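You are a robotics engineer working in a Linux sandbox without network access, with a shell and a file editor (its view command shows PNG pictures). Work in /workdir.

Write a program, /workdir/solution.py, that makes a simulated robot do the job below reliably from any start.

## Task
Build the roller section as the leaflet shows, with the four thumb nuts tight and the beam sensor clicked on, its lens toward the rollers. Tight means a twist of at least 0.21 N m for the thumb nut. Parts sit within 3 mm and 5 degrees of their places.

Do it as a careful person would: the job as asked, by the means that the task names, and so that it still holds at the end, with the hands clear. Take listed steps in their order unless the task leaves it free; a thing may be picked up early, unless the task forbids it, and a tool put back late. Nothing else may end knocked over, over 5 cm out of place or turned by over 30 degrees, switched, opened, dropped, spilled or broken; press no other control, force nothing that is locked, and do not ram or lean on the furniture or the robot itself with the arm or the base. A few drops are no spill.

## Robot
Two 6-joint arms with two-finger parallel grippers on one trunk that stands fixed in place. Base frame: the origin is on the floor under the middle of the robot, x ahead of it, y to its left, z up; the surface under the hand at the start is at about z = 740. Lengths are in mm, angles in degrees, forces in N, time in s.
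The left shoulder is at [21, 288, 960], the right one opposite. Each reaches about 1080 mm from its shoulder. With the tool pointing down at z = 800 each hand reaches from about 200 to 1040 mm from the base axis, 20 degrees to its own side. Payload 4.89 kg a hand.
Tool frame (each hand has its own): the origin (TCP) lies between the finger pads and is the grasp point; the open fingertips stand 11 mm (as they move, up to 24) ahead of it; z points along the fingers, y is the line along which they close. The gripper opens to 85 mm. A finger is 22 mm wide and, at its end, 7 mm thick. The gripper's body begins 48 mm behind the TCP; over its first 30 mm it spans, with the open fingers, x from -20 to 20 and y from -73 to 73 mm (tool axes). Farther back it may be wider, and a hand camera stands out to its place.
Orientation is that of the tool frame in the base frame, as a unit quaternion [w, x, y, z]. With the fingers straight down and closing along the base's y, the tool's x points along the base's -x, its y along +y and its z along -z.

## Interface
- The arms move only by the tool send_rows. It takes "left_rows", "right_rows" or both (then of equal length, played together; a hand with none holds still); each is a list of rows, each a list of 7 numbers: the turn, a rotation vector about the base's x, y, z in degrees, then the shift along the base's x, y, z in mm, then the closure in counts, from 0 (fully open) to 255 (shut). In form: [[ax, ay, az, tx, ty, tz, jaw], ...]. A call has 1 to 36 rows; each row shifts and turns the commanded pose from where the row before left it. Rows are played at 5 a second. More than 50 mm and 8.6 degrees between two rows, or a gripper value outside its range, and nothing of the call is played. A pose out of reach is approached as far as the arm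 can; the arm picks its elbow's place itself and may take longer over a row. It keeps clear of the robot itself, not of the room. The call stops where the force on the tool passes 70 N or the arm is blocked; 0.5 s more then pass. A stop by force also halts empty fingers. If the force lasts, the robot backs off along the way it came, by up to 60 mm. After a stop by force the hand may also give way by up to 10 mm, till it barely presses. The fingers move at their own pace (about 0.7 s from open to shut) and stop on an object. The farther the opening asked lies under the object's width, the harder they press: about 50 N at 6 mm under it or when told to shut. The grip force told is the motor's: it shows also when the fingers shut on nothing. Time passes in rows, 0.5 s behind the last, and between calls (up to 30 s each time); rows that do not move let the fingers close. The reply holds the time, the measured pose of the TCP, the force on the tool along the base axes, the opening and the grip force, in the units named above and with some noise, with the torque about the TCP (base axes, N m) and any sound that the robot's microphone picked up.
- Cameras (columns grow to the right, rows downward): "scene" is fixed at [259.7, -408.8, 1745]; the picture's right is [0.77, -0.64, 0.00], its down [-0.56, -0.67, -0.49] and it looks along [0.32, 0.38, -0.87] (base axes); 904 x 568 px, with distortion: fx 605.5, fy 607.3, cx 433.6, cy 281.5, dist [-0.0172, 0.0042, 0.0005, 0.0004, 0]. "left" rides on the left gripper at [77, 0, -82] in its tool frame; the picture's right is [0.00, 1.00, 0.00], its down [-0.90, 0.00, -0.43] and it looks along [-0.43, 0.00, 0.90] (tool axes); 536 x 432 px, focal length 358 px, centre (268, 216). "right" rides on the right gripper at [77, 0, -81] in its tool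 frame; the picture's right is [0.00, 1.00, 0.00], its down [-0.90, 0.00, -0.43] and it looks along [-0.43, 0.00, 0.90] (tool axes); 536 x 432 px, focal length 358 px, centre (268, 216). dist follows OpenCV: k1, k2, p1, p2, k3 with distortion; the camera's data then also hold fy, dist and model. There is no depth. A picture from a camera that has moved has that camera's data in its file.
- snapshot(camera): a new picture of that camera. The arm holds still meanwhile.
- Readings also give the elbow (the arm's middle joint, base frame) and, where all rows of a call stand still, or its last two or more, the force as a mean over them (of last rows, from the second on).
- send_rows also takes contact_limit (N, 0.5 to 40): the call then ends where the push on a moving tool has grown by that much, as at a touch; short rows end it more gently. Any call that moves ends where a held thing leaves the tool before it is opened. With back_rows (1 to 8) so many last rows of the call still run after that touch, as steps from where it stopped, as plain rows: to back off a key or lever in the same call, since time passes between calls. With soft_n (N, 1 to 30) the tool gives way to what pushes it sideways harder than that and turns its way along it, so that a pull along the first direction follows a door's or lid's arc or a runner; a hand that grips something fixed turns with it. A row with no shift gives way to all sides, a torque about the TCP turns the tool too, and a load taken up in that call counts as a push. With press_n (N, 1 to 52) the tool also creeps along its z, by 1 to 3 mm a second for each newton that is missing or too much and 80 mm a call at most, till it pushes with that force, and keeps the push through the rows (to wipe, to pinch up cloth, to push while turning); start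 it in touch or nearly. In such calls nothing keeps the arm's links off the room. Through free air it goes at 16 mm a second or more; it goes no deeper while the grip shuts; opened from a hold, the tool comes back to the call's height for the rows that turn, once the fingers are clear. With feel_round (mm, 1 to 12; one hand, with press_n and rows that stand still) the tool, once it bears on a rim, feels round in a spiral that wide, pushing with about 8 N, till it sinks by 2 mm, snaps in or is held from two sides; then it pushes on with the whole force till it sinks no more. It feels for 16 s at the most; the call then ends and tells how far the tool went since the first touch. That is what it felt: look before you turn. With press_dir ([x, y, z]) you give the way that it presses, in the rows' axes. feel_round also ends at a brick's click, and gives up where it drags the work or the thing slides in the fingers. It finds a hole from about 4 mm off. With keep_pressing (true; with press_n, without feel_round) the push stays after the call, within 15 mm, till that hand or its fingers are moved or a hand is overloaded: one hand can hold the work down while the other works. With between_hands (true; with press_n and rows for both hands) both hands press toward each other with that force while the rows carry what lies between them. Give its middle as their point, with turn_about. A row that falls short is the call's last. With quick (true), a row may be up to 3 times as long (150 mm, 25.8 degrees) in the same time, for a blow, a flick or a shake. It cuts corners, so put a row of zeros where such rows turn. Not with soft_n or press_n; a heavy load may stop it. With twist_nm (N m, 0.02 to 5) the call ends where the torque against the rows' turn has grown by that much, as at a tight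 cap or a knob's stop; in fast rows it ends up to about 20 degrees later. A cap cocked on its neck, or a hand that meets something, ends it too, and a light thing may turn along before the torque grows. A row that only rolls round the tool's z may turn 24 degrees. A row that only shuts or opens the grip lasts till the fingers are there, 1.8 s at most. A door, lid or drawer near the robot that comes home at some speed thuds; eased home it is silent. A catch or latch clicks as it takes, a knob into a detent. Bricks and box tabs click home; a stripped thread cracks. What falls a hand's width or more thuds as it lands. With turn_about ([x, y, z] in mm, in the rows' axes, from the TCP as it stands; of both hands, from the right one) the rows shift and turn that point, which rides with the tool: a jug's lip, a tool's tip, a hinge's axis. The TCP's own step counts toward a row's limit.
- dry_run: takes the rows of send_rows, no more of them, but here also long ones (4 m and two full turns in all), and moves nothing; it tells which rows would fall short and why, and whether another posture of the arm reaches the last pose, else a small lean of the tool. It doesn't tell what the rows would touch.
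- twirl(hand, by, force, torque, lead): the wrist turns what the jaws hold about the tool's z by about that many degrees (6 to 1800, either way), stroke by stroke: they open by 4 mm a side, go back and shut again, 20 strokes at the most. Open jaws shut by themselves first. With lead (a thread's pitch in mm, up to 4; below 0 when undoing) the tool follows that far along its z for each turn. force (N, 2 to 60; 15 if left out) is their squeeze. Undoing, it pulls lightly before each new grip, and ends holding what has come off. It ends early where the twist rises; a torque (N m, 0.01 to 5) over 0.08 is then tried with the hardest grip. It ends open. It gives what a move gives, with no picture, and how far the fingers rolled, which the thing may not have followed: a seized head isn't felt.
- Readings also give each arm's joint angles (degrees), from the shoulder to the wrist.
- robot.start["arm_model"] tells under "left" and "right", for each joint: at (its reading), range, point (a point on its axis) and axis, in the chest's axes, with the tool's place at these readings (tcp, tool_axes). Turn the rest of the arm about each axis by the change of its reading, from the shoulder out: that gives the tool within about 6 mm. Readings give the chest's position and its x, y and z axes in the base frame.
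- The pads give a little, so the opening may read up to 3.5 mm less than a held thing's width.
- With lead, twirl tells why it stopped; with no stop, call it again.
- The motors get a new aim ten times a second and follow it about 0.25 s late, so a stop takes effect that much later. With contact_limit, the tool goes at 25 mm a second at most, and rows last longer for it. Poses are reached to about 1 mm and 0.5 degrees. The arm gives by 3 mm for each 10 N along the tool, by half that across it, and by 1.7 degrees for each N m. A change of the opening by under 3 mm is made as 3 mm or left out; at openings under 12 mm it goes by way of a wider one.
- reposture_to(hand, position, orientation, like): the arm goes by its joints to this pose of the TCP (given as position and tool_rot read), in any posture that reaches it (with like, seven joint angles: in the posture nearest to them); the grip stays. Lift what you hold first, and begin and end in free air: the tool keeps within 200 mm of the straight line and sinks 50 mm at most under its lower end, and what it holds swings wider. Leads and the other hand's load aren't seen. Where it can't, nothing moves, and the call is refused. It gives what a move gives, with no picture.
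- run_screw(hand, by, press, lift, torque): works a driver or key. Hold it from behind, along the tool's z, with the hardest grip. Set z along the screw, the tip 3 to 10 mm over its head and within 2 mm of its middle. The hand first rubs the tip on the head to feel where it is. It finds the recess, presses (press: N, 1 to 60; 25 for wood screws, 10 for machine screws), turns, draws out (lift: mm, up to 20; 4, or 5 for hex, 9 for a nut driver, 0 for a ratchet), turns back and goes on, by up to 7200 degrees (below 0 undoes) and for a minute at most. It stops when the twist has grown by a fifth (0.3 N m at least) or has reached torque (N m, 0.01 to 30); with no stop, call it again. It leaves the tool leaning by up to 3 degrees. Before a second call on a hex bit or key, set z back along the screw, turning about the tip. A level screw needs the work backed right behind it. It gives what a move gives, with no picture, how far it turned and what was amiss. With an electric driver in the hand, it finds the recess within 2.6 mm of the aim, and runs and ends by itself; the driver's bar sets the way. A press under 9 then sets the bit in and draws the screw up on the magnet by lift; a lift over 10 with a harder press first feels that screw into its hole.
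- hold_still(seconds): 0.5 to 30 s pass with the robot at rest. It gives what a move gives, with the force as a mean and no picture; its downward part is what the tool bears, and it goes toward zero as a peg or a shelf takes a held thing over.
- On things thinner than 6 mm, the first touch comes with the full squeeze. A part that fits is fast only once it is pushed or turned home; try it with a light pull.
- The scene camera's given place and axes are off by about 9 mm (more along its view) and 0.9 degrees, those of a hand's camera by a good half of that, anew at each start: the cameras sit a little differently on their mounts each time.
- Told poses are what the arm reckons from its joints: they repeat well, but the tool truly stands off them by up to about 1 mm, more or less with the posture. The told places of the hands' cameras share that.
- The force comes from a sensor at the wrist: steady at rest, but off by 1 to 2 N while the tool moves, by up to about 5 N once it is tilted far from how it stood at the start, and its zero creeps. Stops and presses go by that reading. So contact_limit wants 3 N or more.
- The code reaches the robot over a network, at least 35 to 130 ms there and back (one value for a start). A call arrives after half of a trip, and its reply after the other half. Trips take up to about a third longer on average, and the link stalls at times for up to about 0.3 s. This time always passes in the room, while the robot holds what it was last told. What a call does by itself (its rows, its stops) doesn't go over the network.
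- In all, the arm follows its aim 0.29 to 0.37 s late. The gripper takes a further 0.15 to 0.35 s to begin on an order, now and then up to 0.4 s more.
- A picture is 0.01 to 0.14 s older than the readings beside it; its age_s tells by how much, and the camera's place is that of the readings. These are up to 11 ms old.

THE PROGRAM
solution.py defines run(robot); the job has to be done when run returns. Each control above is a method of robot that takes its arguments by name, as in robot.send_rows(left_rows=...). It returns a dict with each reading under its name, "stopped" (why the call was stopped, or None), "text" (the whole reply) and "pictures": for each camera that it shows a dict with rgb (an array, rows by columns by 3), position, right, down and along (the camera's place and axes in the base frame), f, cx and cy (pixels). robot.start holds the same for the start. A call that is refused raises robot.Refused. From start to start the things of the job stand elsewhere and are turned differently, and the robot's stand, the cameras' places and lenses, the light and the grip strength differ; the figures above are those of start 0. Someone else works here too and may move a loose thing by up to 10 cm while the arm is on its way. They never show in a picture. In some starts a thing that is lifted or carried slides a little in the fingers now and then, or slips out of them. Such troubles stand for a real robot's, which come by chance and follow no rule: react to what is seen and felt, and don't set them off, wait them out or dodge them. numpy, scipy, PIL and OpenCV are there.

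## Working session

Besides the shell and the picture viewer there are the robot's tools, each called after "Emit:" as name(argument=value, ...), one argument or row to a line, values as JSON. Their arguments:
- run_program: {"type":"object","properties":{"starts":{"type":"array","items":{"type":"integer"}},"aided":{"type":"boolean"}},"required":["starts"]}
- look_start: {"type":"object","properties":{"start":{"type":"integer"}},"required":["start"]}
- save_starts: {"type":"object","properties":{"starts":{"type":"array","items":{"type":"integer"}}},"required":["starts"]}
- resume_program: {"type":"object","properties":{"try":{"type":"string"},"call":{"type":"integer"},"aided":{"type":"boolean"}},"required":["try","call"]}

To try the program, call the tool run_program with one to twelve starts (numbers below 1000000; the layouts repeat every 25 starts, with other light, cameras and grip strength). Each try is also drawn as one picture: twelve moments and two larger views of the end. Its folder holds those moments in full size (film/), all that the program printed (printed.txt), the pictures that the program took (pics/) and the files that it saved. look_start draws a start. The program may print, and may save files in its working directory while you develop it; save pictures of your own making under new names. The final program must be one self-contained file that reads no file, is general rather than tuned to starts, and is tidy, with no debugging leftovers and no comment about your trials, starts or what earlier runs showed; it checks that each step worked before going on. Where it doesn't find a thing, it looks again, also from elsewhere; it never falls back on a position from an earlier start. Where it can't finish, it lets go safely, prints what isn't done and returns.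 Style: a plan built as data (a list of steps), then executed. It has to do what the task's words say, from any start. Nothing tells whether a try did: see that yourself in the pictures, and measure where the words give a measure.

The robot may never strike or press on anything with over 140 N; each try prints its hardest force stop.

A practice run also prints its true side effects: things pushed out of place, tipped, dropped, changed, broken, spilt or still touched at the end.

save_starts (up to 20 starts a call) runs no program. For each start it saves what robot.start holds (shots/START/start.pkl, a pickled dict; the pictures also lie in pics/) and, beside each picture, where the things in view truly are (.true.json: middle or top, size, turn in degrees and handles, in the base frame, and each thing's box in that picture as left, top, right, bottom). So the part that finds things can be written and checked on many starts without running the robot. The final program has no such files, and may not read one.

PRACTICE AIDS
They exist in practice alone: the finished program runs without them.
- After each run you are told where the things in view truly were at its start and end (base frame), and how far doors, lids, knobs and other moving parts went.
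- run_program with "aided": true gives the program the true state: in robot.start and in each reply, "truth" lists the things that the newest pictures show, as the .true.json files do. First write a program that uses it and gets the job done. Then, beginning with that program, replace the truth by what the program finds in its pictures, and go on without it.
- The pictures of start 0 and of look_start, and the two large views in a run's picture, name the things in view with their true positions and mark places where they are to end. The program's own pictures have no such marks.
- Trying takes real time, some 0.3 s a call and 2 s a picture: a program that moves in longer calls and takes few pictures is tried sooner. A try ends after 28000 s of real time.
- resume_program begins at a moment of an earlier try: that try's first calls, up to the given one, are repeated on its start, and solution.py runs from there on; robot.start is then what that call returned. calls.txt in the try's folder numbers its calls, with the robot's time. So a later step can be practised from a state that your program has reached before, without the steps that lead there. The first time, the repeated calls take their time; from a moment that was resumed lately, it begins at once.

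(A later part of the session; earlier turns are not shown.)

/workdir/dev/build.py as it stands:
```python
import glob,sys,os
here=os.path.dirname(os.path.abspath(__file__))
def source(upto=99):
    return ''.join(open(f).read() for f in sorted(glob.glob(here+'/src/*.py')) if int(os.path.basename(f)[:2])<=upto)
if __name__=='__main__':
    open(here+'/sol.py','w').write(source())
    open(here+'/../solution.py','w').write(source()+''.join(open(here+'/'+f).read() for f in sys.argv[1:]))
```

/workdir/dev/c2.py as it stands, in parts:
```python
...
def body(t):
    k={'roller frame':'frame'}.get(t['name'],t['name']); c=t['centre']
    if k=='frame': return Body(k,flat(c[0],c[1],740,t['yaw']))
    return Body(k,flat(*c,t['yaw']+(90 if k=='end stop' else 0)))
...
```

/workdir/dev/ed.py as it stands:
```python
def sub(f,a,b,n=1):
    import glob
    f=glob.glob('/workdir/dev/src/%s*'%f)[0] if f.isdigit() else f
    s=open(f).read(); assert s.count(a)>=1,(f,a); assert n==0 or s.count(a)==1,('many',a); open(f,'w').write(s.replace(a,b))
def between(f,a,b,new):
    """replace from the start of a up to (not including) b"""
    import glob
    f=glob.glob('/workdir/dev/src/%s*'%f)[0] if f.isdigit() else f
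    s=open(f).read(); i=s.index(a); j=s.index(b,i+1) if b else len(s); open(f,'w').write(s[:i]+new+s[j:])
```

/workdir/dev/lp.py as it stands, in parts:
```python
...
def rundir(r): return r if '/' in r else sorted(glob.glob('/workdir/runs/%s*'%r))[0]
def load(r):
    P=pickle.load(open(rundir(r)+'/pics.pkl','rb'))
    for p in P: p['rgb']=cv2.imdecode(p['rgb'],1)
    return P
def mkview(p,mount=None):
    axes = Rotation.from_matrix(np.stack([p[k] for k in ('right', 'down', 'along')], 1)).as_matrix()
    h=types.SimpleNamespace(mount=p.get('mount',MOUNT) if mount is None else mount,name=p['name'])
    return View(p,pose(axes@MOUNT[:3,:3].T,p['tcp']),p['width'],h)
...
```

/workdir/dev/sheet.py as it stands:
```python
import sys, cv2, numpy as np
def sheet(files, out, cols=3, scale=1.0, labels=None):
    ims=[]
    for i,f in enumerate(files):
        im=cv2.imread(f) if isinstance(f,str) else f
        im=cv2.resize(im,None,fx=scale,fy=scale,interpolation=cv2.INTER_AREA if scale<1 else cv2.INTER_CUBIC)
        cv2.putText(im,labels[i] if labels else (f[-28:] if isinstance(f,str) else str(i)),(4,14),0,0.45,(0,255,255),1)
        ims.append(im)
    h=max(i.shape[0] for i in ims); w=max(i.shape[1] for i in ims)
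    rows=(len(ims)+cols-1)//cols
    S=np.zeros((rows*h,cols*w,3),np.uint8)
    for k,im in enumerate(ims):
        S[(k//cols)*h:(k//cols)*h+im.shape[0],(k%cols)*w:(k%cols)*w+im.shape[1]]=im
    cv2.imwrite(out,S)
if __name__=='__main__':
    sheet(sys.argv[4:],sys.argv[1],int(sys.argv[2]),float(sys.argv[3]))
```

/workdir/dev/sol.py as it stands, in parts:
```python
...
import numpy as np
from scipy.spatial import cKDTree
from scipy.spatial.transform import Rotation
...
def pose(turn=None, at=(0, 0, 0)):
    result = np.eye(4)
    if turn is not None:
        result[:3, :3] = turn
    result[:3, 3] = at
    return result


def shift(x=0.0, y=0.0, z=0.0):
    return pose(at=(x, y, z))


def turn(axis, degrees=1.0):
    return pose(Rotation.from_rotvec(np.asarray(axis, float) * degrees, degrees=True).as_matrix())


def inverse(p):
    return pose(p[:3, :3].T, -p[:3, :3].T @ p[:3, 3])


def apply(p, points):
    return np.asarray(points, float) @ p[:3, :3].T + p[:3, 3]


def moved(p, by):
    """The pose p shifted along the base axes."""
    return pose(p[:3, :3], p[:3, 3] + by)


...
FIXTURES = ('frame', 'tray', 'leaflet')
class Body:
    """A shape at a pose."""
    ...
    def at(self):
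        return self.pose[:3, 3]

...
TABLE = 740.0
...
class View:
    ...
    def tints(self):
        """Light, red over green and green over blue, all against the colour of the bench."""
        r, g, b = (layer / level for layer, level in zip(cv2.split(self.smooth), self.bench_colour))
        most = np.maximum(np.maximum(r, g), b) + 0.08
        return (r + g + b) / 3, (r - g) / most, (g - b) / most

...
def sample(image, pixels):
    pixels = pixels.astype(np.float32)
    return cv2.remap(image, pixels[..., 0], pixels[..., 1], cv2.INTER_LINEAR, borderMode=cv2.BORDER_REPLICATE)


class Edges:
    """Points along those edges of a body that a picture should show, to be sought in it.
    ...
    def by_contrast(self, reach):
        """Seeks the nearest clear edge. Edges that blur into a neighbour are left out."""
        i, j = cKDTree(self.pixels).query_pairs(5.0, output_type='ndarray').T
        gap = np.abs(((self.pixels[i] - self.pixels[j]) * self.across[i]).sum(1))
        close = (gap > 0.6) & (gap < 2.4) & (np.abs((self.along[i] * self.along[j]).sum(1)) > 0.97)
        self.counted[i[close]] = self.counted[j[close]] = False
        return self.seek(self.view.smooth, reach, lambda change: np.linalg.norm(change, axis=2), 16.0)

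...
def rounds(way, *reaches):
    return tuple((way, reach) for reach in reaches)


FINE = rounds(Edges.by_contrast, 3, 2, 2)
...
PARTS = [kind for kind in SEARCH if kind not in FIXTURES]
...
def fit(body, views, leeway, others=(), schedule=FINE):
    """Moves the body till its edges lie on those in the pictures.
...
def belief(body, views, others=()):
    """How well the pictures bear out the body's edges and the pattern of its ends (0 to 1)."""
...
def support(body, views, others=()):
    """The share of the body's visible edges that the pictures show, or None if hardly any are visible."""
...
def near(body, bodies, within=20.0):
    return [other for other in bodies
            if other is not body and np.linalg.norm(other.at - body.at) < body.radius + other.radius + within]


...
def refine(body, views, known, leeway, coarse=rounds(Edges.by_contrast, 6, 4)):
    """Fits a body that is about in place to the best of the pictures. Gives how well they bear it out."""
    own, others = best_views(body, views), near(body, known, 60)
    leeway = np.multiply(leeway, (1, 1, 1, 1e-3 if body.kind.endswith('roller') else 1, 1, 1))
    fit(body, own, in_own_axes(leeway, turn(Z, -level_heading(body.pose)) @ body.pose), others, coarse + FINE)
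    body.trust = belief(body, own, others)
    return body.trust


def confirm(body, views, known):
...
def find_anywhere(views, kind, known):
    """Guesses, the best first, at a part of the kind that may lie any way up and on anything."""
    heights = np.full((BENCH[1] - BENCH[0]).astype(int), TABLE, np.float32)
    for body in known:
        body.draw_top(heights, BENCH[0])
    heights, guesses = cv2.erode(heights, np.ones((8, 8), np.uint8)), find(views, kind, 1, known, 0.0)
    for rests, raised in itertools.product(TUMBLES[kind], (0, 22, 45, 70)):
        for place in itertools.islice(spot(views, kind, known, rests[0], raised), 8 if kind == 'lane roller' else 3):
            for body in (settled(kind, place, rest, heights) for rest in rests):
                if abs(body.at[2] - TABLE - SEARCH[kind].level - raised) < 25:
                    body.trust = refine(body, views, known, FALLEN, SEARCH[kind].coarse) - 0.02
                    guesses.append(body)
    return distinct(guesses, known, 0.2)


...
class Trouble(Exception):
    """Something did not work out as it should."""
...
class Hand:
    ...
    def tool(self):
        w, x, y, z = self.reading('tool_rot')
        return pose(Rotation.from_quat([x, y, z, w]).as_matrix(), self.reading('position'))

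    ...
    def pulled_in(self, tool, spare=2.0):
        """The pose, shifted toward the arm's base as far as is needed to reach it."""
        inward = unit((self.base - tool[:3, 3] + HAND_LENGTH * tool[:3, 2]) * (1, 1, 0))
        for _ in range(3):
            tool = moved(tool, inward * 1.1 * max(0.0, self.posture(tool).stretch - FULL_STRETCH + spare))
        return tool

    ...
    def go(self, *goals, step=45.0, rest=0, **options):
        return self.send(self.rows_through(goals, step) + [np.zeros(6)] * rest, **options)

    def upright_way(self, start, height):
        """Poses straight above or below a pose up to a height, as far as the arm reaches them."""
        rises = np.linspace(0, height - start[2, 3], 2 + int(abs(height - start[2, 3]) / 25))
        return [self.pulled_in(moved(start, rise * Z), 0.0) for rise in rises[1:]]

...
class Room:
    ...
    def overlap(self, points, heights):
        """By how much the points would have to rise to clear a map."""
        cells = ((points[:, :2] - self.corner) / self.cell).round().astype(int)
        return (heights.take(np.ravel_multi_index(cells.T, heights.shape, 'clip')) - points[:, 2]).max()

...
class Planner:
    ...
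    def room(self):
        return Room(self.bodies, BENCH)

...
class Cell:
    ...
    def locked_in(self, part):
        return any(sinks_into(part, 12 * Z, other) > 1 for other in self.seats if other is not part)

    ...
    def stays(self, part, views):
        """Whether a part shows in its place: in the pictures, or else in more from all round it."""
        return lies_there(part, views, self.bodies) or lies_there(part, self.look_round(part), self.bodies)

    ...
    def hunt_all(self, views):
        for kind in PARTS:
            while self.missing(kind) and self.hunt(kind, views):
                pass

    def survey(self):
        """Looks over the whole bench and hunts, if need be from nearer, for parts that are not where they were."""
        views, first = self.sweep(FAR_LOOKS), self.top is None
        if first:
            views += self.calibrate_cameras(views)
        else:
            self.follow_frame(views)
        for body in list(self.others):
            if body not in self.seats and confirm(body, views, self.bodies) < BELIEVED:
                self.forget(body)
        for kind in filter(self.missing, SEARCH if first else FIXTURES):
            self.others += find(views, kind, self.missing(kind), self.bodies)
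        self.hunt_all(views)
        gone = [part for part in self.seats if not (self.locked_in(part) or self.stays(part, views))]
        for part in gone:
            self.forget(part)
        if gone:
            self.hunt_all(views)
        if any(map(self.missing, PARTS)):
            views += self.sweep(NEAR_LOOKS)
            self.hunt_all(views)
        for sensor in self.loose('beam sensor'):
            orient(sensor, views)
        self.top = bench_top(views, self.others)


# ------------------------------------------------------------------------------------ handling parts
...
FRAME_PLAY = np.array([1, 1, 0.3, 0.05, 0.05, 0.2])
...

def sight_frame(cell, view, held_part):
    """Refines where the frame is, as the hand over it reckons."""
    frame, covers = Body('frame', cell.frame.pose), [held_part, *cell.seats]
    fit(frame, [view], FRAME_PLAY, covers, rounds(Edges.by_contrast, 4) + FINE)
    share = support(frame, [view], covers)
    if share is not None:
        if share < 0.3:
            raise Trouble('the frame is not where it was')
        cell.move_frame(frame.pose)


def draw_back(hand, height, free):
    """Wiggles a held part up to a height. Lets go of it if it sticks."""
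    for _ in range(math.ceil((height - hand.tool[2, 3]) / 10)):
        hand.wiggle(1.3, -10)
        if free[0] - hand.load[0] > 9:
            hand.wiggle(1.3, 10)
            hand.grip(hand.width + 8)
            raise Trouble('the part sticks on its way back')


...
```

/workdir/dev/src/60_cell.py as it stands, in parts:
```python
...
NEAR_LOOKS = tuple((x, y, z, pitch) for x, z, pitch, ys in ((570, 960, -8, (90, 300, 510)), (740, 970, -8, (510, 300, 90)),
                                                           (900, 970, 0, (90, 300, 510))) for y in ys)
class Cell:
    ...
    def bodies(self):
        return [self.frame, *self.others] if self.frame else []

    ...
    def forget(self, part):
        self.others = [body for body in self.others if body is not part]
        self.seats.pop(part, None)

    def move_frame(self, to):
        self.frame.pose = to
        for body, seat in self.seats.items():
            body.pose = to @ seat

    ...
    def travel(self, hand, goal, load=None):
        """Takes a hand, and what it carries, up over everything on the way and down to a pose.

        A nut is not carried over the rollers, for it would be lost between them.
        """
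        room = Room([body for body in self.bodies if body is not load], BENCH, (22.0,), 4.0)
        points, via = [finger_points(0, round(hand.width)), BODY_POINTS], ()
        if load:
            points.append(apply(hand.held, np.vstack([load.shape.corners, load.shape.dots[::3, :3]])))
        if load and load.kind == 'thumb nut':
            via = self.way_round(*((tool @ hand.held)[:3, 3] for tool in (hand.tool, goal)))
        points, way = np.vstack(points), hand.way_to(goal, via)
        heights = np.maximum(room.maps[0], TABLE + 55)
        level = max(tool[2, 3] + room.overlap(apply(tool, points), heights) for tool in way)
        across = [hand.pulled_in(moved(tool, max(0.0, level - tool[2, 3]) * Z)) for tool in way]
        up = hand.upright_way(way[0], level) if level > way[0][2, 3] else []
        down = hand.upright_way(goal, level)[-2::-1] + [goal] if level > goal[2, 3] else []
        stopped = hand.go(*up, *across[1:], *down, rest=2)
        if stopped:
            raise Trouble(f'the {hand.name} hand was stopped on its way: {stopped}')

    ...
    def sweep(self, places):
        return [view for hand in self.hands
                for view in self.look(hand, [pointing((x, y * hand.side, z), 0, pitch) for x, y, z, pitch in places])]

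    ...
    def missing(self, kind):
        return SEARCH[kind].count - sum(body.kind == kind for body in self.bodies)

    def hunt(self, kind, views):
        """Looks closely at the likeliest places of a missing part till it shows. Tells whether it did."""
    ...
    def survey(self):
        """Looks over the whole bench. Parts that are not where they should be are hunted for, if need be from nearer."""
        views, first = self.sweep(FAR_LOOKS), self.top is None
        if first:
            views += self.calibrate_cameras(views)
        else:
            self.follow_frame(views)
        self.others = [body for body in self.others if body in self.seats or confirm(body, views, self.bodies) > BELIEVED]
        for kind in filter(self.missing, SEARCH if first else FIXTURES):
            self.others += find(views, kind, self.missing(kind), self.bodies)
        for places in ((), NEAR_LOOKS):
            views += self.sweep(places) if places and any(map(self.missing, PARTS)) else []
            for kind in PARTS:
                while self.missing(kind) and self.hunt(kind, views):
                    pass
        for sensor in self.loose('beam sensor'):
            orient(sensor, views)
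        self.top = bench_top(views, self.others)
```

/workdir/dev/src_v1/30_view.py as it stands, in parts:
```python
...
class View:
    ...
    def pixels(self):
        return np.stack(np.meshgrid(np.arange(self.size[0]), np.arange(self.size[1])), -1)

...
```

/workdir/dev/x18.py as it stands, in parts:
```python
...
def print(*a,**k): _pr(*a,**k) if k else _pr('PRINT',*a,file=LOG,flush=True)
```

View /workdir/view/a.png

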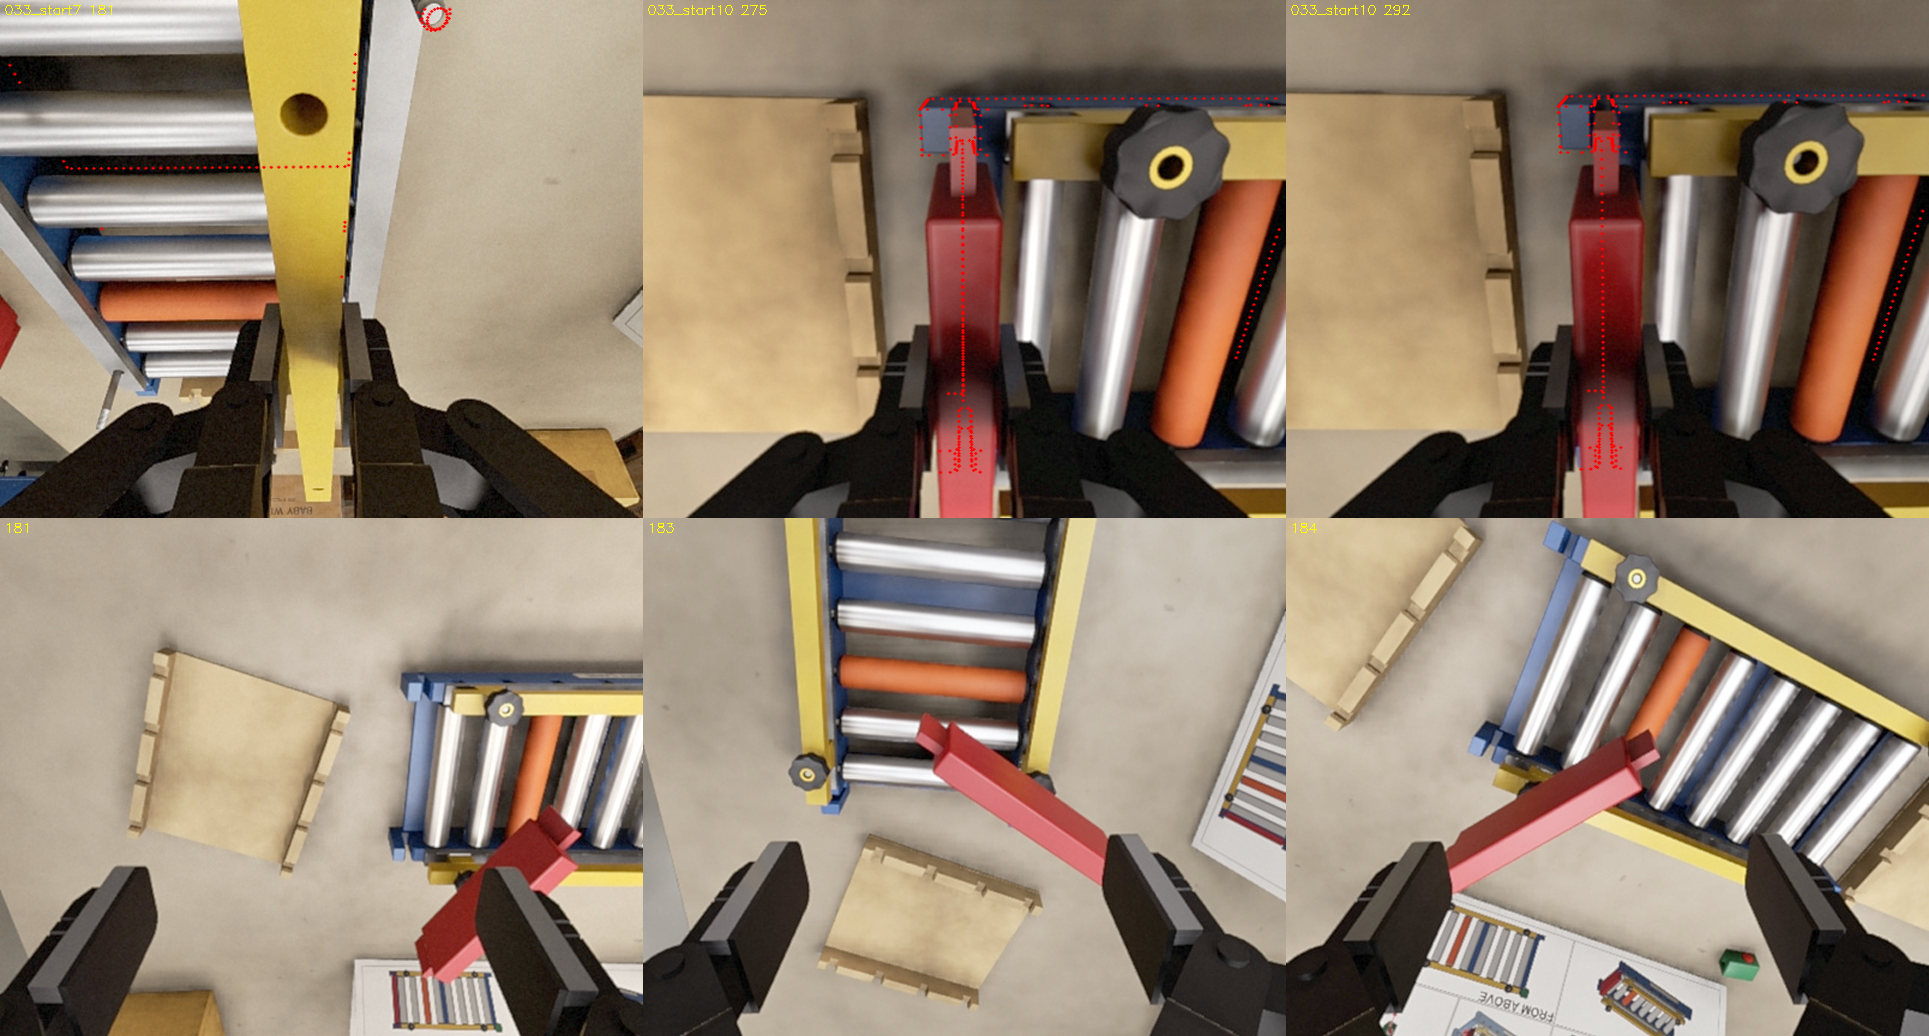

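```bash
cd /workdir/dev; for s in 7 10 11 17; do ./lg 033_start$s | grep -B5 -A7 "^! carry the fingers do not" | grep -v "^PRINT\|orient\|^STEP\|^! carry\|settle" | cut -c1-150; echo; done;  ./lg 033_start10 | grep -A200 "STEP.*near right thumb" | grep -v "wiggle\|settle\|frame \[" | head -44 | cut -c1-150
```

```text
 lower -0.2 [1.3  0.13]
MOVE #415 t1027 keeper bar [715. 222. 745.] -> [780.  13. 790.] seat left 67/12 roll0 cost5 pk0.4 o32 pl1.6 o27
 sight keepe [ 0.04  0.12 -0.09 -0.   -0.02  0.03] 0.74
 lower 4.8 [5.4  0.01]
 anywhere keeper bar 10 | [696. 319. 744.] [ 0. -0.  1.] 0.85 | [690. 153. 776.] [-0.2 -0.   1. ] 0.33 5s
 anywhere keeper bar 14 | [695. 318. 745.] [ 0. -0.  1.] 0.88 | [ 633. -177.  776.] [ 0.  1. -0.] 0.20 7s
FOUND #452 short [] frame [864.81  20.53 739.81] -85.28 low []
MOVE #452 t1094 keeper bar [695. 318. 745.] -> [781.  13. 790.] seat left 67/12 roll-1 cost6 pk0.5 o32 pl1.6 o27

MOVE #660 t1501 thumb nut [819. 493. 749.] -> [520. 205. 753.] STAGE up [-0. -0. -1.] [-1.  0.  0.] left 0/142 roll0 cost40 pk0.7 o42 pl1.2 o37
 sight thumb [-1.42 -0.34 -0.02 -0.   -0.   -0.86] 0.75
 lower 0.5 [-0.8  -0.13]
 anywhere thumb nut 10 | [848. 397. 746.] [-0.  0.  1.] 0.69 | [844.  95. 761.] [ 0.   0.6 -0.8] 0.29 13s
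 anywhere thumb nut 14 | [848. 397. 749.] [-0. -0. -1.] 0.73 | [844.  95. 761.] [ 0.   0.6 -0.8] 0.29 14s
FOUND #698 short [] frame [725.52 -24.68 739.77] -89.91 low []
MOVE #698 t1595 thumb nut [848. 397. 749.] -> [520. 205. 753.] STAGE up [-0. -0. -1.] [-1.  0.  0.] left 0/142 roll-0 cost43 pk4.2 o42 pl1.2 o37

MOVE #253 t576 keeper bar [ 673. -189.  744.] -> [936. -32. 790.] seat right 43/32 roll-0 cost8 pk0.9 o32 pl3.3 o27
 sight keepe [-0.57 -0.11 -0.08 -0.    0.   -0.01] 0.64
 lower 5.7 [ 0.4  -0.03]
 anywhere keeper bar 10 | [ 655. -278.  744.] [ 0. -0.  1.] 0.86 | [1091.   70.  752.] [0.  0.9 0.3] 0.35 5s
 anywhere keeper bar 14 | [ 655. -278.  744.] [-0.  0.  1.] 0.90 | [1091.   70.  752.] [0.  0.9 0.3] 0.35 5s
FOUND #290 short [] frame [852.38 -37.71 739.76] -86.23 low []
MOVE #290 t645 keeper bar [665. 174. 744.] -> [937. -32. 790.] seat left 43/32 roll-0 cost8 pk0.9 o32 pl3.2 o27

MOVE #429 t1013 guide rail [ 710. -565.  754.] -> [690.  40. 808.] seat right 53/0 roll-0 cost4 pk0.1 o32 pl0.6 o27
 sight guide [ 0.28  0.59  0.04 -0.    0.   -0.03] 0.82
 lower 12.4 [1.5  0.04]
 anywhere guide rail 10 | [ 800. -552.  753.] [ 0. -0.  1.] 0.76 6s
 anywhere guide rail 14 | [ 799. -551.  754.] [-0. -0.  1.] 0.73 6s
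FOUND #467 short [] frame [774.19  40.07 739.64] -89.52 low []
MOVE #467 t1079 guide rail [ 800. -551.  754.] -> [690.  39. 808.] seat right 53/0 roll-0 cost4 pk0.1 o32 pl0.6 o27

STEP #790 near right thumb nut
MOVE #790 t1798 thumb nut [ 851. -301.  748.] -> [ 525. -205.  753.] STAGE up [ 0. -0. -1.] [-1.  0.  0.] right 0/142 roll0 cost41 pk1.7 o42 pl1.3 o37
 sight thumb [-0.56  0.03 -0.05 -0.    0.    0.24] 0.75
 lower 0.8 [ 0.   -0.02]
 inhand [-9.93  0.11 -1.72  0.07 -5.12 -0.25] 1.14 True
 lower 9.4 [0.9  0.06]
 DRAW BACK
 inhand [-10.04   0.2   -1.77   0.07  -5.12  -0.27] 1.33 True
 lower 9.7 [ 1.2  -0.04]
 DRAW BACK
 inhand [-10.17   0.24  -1.81   0.07  -5.12  -0.29] 1.34 True
 lower 10.1 [-0.1   0.04]
 DRAW BACK
 inhand [-10.23   0.26  -1.83   0.07  -5.12  -0.3 ] 1.29 True
 lower 9.5 [ 1.2  -0.03]
 DRAW BACK
 inhand [-10.32   0.27  -1.85   0.06  -5.12  -0.32] 1.37 True
 lower 9.7 [1.1  0.01]
 DRAW BACK
 inhand [-10.37   0.28  -1.87   0.06  -5.12  -0.33] 1.32 True
 lower 10.0 [ 1.5  -0.03]
 DRAW BACK
 SET DOWN
 inhand [-10.5    0.25  -1.94   0.07  -5.12  -0.33] 1.22 True
 lower 2.3 [ 0.7  -0.04]
! carry the thumb nut does not go into its place
PRINT near right thumb nut: the thumb nut does not go into its place
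 anywhere thumb nut 10 | [ 536. -205.  748.] [-0.  0. -1.] 0.73 | [1034. -206.  755.] [-0.   0.6  0.8] 0.26 11s
 anywhere thumb nut 14 | [ 536. -205.  749.] [-0.  0. -1.] 0.75 | [1034. -206.  755.] [-0.   0.6  0.8] 0.26 14s
 orient 14 [0. 0. 0.] 0.07
STEP #884 near right thumb nut
MOVE #884 t2005 thumb nut [ 536. -205.  748.] -> [ 525. -205.  753.] STAGE up [-0.  0. -1.] [-1.  0.  0.] right -1/133 roll-0 cost39 pk1.1 o42 pl1.1 o
 sight thumb [-0.06  0.48 -0.03  0.   -0.    1.07] 0.74
 lower -0.2 [ 0.4  -0.03]
 inhand [-0.04  0.11 -0.31  0.01  0.    0.  ] 1.24 True
 lower 0.3 [ 1.   -0.08]
MOVE #897 t2048 thumb nut [ 525. -205.  753.] -> [ 525. -205.  748.] STAGE up [-1. -0.  0.] [0. 0. 1.] right 0/38 roll-0 cost20 pk1.3 o42 pl0.7 o37
 sight thumb [-0.01  0.21  0.81  0.24  0.   -0.  ] 0.45
 lower -0.2 [0.3  0.01]
 inhand [-10.15  -0.04   2.99  -0.     0.78   0.03] 0.80 True
 lower 3.1 [0.2  0.01]
MOVE #910 t2074 thumb nut [ 525. -205.  748.] -> [ 641. -151.  829.] seat right 0/0 roll0 cost1 pk0.0 o42 pl0.1 o37
 sight thumb [1.06 0.07 0.   0.   0.   2.76] 0.20
! carry the thumb nut is not where it was
```

```bash
cd /workdir/dev; cat > fx10.py <<'EOF'
from ed import *
between('70','def sight_frame(','def draw_back(','''def sight_frame(cell, view, held_part):
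    """Refines where the frame is, as the hand over it reckons. Where it lies in shadow, the parts on it vouch for it."""
    frame, covers = Body('frame', cell.frame.pose), [held_part, *cell.seats]
    fit(frame, [view], FRAME_PLAY, covers, rounds(Edges.by_contrast, 4) + FINE)
    own = support(frame, [view], covers)
    if own is not None:
        shares = (support(part, [view], near(part, [frame, *covers])) for part in cell.seats)
        if own < 0.3 and np.mean(list(filter(None, shares)) or [0]) < 0.38:
            raise Trouble('the frame is not where it was')
        cell.move_frame(frame.pose)


''')
between('60','''        gone = [part for part in self.seats''','''        for sensor in self.loose''','''        if any(map(self.missing, PARTS)):
            views += self.sweep(NEAR_LOOKS)
            self.hunt_all(views)
        for part in list(self.seats):
            in_doubt = not (self.missing(part.kind) or self.locked_in(part) or self.stays(part, views))
            if in_doubt and self.hunt(part.kind, views):
                self.forget(part)
''')
sub('60','''        """Looks over the whole bench and hunts, if need be from nearer, for parts that are not where they were."""''',
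'''        """Looks over the whole bench and hunts, if need be from nearer, for parts that are not where they were.

        A part counts as gone from its seat if it does not show there, but somewhere else.
        """''')
sub('35','(0, 22, 45, 70))','(0, 22, 45, 70, 92))')
sub('35','''others, coarse + FINE)
    body.trust = belief(body, own, others)
''','''others, coarse + FINE)
    body.trust = belief(body, own, others)
    if body.loose:
        body.pose = moved(body.pose, max(0.0, TABLE + body.shape.high.min() - body.at[2]) * Z)
''')
between('60','''        heights = np.maximum(room.maps[0], TABLE + 55)''','''        stopped = hand.go(*up''','''        heights = np.maximum(room.maps[0], TABLE + 40)

        def clearing(tools):
            return np.array([tool[2, 3] + room.overlap(apply(tool, points), heights) for tool in tools])

        def raised(levels):
            return [hand.pulled_in(moved(tool, max(0.0, level - tool[2, 3]) * Z)) for tool, level in zip(way, levels)]

        needs = clearing(way)
        needs = maximum_filter1d(np.maximum(needs, clearing(raised([needs.max()] * len(way)))), 3)
        levels = np.minimum(np.maximum.accumulate(needs), np.maximum.accumulate(needs[::-1])[::-1])
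        across = raised(levels)
        up = hand.upright_way(way[0], levels[0]) if levels[0] > way[0][2, 3] else []
        down = hand.upright_way(goal, levels[-1])[-2::-1] + [goal] if levels[-1] > goal[2, 3] else []
''')
sub('60','''"""Takes a hand, and what it carries, up over everything on the way and down to a pose.''','''"""Takes a hand, and what it carries, to a pose: low over the bench, but clear of everything on the way.''')
sub('10','from scipy.spatial import cKDTree','from scipy.ndimage import maximum_filter1d\nfrom scipy.spatial import cKDTree')
EOF
python3 fx10.py; sed -n '/def travel/,/def park/p' src/60_cell.py; cat > g2.py <<'EOF'
"""frame checks at the hover views: own support and that of the seated parts, in place and shifted"""
from lp import *
import re
R=[]
for run in sys.argv[1:]:
    P=load(run); last=None
    for l in open(rundir(run)+'/log.txt'):
        m=re.match(r'  #\d+ snap (\d+)',l)
        if m: last=int(m[1])
        if l.startswith(' frame ['):
            p=P[last]; v=mkview(p); B=bodies(p); row=[]
            seats=[b for b in B[1:] if not b.loose and b.kind not in FIXTURES]
            nx=P[last+1]; held=[b for b in bodies(nx) if b.kind not in FIXTURES and b.loose]; held=[min(held,key=lambda b:np.linalg.norm(b.at-nx['tcp']))] if held else []
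            for h in held: h.pose=moved(h.pose,p['tcp']-(nx['tcp']-45*Z)) if np.linalg.norm(h.at-nx['tcp'])<170 else h.pose
            for d in (shift(),shift(14,9)@turn(Z,.3)):
                F=B[0].pose; fr=Body('frame',F@d); S=[Body(b.kind,F@d@inverse(F)@b.pose) for b in seats]
                fit(fr,[v],FRAME_PLAY,held+S,rounds(Edges.by_contrast,4)+FINE); own=support(fr,[v],held+S)
                sh=list(filter(None,(support(b,[v],near(b,[fr]+held+S)) for b in S)))
                row+=[-1 if own is None else own,np.mean(sh or [0])]
            R.append((row,run,last,len(seats)))
A=np.array([r[0] for r in R]); print(len(A),np.percentile(A,[0,5,50,95,100],0))
for r in R:
    if r[0][0]<.36: print(np.array(r[0]),*r[1:])
EOF
export OMP_NUM_THREADS=1 OPENBLAS_NUM_THREADS=1; python3 g2.py 033_start3 033_start7 033_start10 033_start11 > /tmp/a.txt & python3 g2.py 033_start12 033_start13 033_start17 033_start19; wait; cat /tmp/a.txt
```

```text
    def travel(self, hand, goal, load=None):
        """Takes a hand, and what it carries, to a pose: low over the bench, but clear of everything on the way.

        There is room for the load to slide and pivot in the fingers. Small parts go round the rollers,
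        between which they would be lost if they fell.
        """
        room = Room([body for body in self.bodies if body is not load], BENCH, (22.0,), 4.0)
        points, via = [finger_points(0, round(hand.width)), BODY_POINTS], ()
        if load:
            own, slide = np.vstack([load.shape.corners, load.shape.filling[::7]]), 60 * load.shape.long
            for side in (-1, 1):
                points += [apply(hand.held @ shift(side * slide), own), apply(turn(Y, side * 9) @ hand.held, own)]
        if load and not load.shape.long:
            via = self.way_round(*((tool @ hand.held)[:3, 3] for tool in (hand.tool, goal)))
        points, way = np.vstack(points), hand.way_to(goal, via)
        heights = np.maximum(room.maps[0], TABLE + 40)

        def clearing(tools):
            return np.array([tool[2, 3] + room.overlap(apply(tool, points), heights) for tool in tools])

        def raised(levels):
            return [hand.pulled_in(moved(tool, max(0.0, level - tool[2, 3]) * Z)) for tool, level in zip(way, levels)]

        needs = clearing(way)
        needs = maximum_filter1d(np.maximum(needs, clearing(raised([needs.max()] * len(way)))), 3)
        levels = np.minimum(np.maximum.accumulate(needs), np.maximum.accumulate(needs[::-1])[::-1])
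        across = raised(levels)
        up = hand.upright_way(way[0], levels[0]) if levels[0] > way[0][2, 3] else []
        down = hand.upright_way(goal, levels[-1])[-2::-1] + [goal] if levels[-1] > goal[2, 3] else []
        stopped = hand.go(*up, *across[1:], *down, rest=2)
        if stopped:
            raise Trouble(f'the {hand.name} hand was stopped on its way: {stopped}')

    def park(self, hand):
63 [[0.47 0.   0.02 0.  ]
 [0.54 0.01 0.03 0.01]
 [0.76 0.6  0.1  0.22]
 [0.92 0.84 0.29 0.48]
 [1.   0.97 0.35 0.55]]
85 [[0.12 0.   0.   0.  ]
 [0.16 0.19 0.02 0.  ]
 [0.7  0.5  0.11 0.22]
 [0.88 0.87 0.29 0.44]
 [0.9  0.98 0.52 0.46]]
[0.36 0.33 0.05 0.23] 033_start3 68 7
[0.2  0.38 0.11 0.21] 033_start7 181 10
[0.32 0.32 0.16 0.22] 033_start7 198 10
[0.28 0.4  0.11 0.2 ] 033_start7 215 10
[0.3  0.41 0.17 0.29] 033_start7 232 10
[0.12 0.32 0.14 0.06] 033_start10 275 16
[0.14 0.3  0.15 0.07] 033_start10 292 16
[0.16 0.27 0.16 0.07] 033_start10 308 16
[0.13 0.29 0.11 0.08] 033_start10 325 16
[0.16 0.3  0.08 0.08] 033_start10 342 16
[0.14 0.32 0.13 0.07] 033_start10 359 16
```

```bash
cd /workdir/dev; cat > g3.py <<'EOF'
from lp import *
import re
R=[]
def sup(body,v,others):
    e=Edges(v,body,others).by_contrast(2)
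    if not len(e.pixels): return [-1]*4
    good=e.weight*(np.abs(e.miss)<.8+.3*np.linalg.norm(e.slope,axis=1))
    light=sample(v.tints[0],e.pixels[:,None]+np.array([-4,0,4])[None,:,None]*e.across[:,None]).max(1)
    return [good[k].mean() if k.sum()>20 else -1 for k in (e.counted&(light>t) for t in (0,.25,.4,.55))]
for run in sys.argv[1:]:
    P=load(run); last=None
    for l in open(rundir(run)+'/log.txt'):
        m=re.match(r'  #\d+ snap (\d+)',l)
        if m: last=int(m[1])
        if l.startswith(' frame ['):
            p=P[last]; v=mkview(p); B=bodies(p); row=[]
            seats=[b for b in B[1:] if not b.loose and b.kind not in FIXTURES]
            nx=P[last+1]; held=[b for b in bodies(nx) if b.kind not in FIXTURES and b.loose]; held=[min(held,key=lambda b:np.linalg.norm(b.at-nx['tcp']))] if held else []
            for h in held: h.pose=moved(h.pose,p['tcp']-(nx['tcp']-45*Z)) if np.linalg.norm(h.at-nx['tcp'])<170 else h.pose
            for d in (shift(),shift(14,9)@turn(Z,.3)):
                F=B[0].pose; fr=Body('frame',F@d); S=[Body(b.kind,F@d@inverse(F)@b.pose) for b in seats]
                fit(fr,[v],FRAME_PLAY,held+S,rounds(Edges.by_contrast,4)+FINE); row+=sup(fr,v,held+S)
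            R.append((row,run,last,len(seats)))
A=np.array([r[0] for r in R]); A[A<0]=np.nan; print(len(A),np.isnan(A).sum(0),'\n',np.nanpercentile(A,[0,5,50,95,100],0))
for r in R:
    if r[0][0]<.36: print(np.array(r[0]),*r[1:])
EOF
export OMP_NUM_THREADS=1 OPENBLAS_NUM_THREADS=1; python3 g3.py 033_start3 033_start7 033_start10 033_start11 > /tmp/a.txt & python3 g3.py 033_start12 033_start13 033_start17 033_start19; wait; cat /tmp/a.txt
```

```text
63 [0 0 0 0 0 0 0 0] 
 [[0.47 0.54 0.54 0.54 0.02 0.02 0.02 0.02]
 [0.54 0.6  0.67 0.71 0.03 0.03 0.03 0.03]
 [0.76 0.85 0.87 0.89 0.1  0.11 0.1  0.1 ]
 [0.92 0.97 0.97 0.98 0.29 0.31 0.3  0.3 ]
 [1.   1.   1.   1.   0.35 0.4  0.43 0.38]]
85 [0 1 1 2 0 0 0 0] 
 [[0.12 0.14 0.15 0.16 0.   0.   0.   0.  ]
 [0.16 0.18 0.22 0.24 0.02 0.02 0.02 0.02]
 [0.7  0.8  0.85 0.86 0.11 0.12 0.12 0.12]
 [0.88 0.93 0.95 0.97 0.29 0.34 0.34 0.27]
 [0.9  0.95 0.99 1.   0.52 0.52 0.52 0.53]]
[0.36 0.71 0.78 0.8  0.05 0.05 0.06 0.06] 033_start3 68 7
[0.2  0.32 0.32 0.33 0.11 0.11 0.11 0.11] 033_start7 181 10
[0.32 0.49 0.49 0.49 0.16 0.16 0.16 0.16] 033_start7 198 10
[0.28 0.43 0.43 0.44 0.11 0.11 0.11 0.11] 033_start7 215 10
[0.3  0.58 0.58 0.58 0.17 0.17 0.17 0.17] 033_start7 232 10
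[0.12 0.14 0.15 0.16 0.14 0.14 0.14 0.15] 033_start10 275 16
[0.14 0.17 0.18 0.2  0.15 0.16 0.17 0.17] 033_start10 292 16
[0.16 0.19 0.2  0.26 0.16 0.17 0.17 0.17] 033_start10 308 16
[0.13 0.16 0.17 0.21 0.11 0.12 0.12 0.13] 033_start10 325 16
[0.16 0.18 0.22 0.23 0.08 0.08 0.08 0.07] 033_start10 342 16
[0.14 0.17 0.22 0.24 0.13 0.14 0.14 0.13] 033_start10 359 16
```

```bash
cd /workdir/dev; wc -l src/*; grep -n "def sight_frame" -A60 src/70_work.py
```

```text
    82 src/10_head.py
   153 src/20_shapes.py
    75 src/25_parts.py
   227 src/30_view.py
   361 src/35_find.py
   190 src/40_hand.py
   456 src/50_plan.py
   213 src/60_cell.py
   369 src/70_work.py
   189 src/80_job.py
  2315 total
160:def sight_frame(cell, view, held_part):
161-    """Refines where the frame is, as the hand over it reckons. Where it lies in shadow, the parts on it vouch for it."""
162-    frame, covers = Body('frame', cell.frame.pose), [held_part, *cell.seats]
163-    fit(frame, [view], FRAME_PLAY, covers, rounds(Edges.by_contrast, 4) + FINE)
164-    own = support(frame, [view], covers)
165-    if own is not None:
166-        shares = (support(part, [view], near(part, [frame, *covers])) for part in cell.seats)
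167-        if own < 0.3 and np.mean(list(filter(None, shares)) or [0]) < 0.38:
168-            raise Trouble('the frame is not where it was')
169-        cell.move_frame(frame.pose)
170-
171-
172-def draw_back(hand, height, free):
173-    """Wiggles a held part up to a height. Lets go of it if it sticks."""
174-    for _ in range(math.ceil((height - hand.tool[2, 3]) / 10)):
175-        hand.wiggle(1.3, -10)
176-        if free[0] - hand.load[0] > 9:
177-            hand.wiggle(1.3, 10)
178-            hand.grip(hand.width + 8)
179-            raise Trouble('the part sticks on its way back')
180-
181-
182-def put(cell, move, seat=None):
183-    """Carries the held part over its goal, lines it up by sight and lowers it till it rests there."""
184-    hand, part = move.hand, move.part
185-    entry = ON_BENCH if seat is None else ENTRIES[part.kind]
186-    ends = np.outer((-0.8, 0.8), part.shape.high * X) + part.shape.low * Z
187-    peek = math.copysign(entry.peek, move.goal[:3, 1] @ (hand.base - move.goal[:3, 3])) * move.goal[:3, 1]
188-    droop = 0.16 * part.shape.high[0] * part.shape.long
189-
190-    def aim():
191-        return (move.goal if seat is None else cell.frame.pose @ seat) @ move.place.twin @ inverse(hand.held)
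192-
193-    cell.travel(hand, moved(aim(), entry.hover * Z + peek), part)
194-    for aside in SEARCH_STEPS:
195-        free = hand.weigh()
196-        check_grip(move)
197-        view = hand.snap()
198-        sits_well = sight_in_hand(move, view)
199-        if seat is not None:
200-            if not sits_well:
201-                raise Trouble(f'the {part.kind} sits askew in the fingers')
202-            sight_frame(cell, view, part)
203-        above = moved(aim(), entry.hover * Z + aside)
204-        hand.go(moved(hand.tool, 0.4 * entry.peek * Z), moved(above, (4 + 0.3 * entry.peek) * Z), above, rest=2)
205-        hand.settle(above, apply(hand.held, ends), entry.tolerance)
206-        entered = entry.descend(hand, entry, aim()[2, 3] + entry.rest, free)
207-        check_grip(move)
208-        if entered:
209-            part.pose = moved(aim() @ hand.held, entry.rest * Z)
210-            return
211-        draw_back(hand, above[2, 3] + droop, free)
212-        hand.go(moved(hand.tool, peek), rest=2)
213-    hand.failed_at.append(aim())
214-    raise Trouble(f'the {part.kind} does not go into its place')
215-
216-
217-def draw_off(hand, grasp):
218-    hand.grip(grasp.width + 2 * RELAY_GAP)
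219-    hand.go(hand.tool @ shift(z=-110))
220-
```

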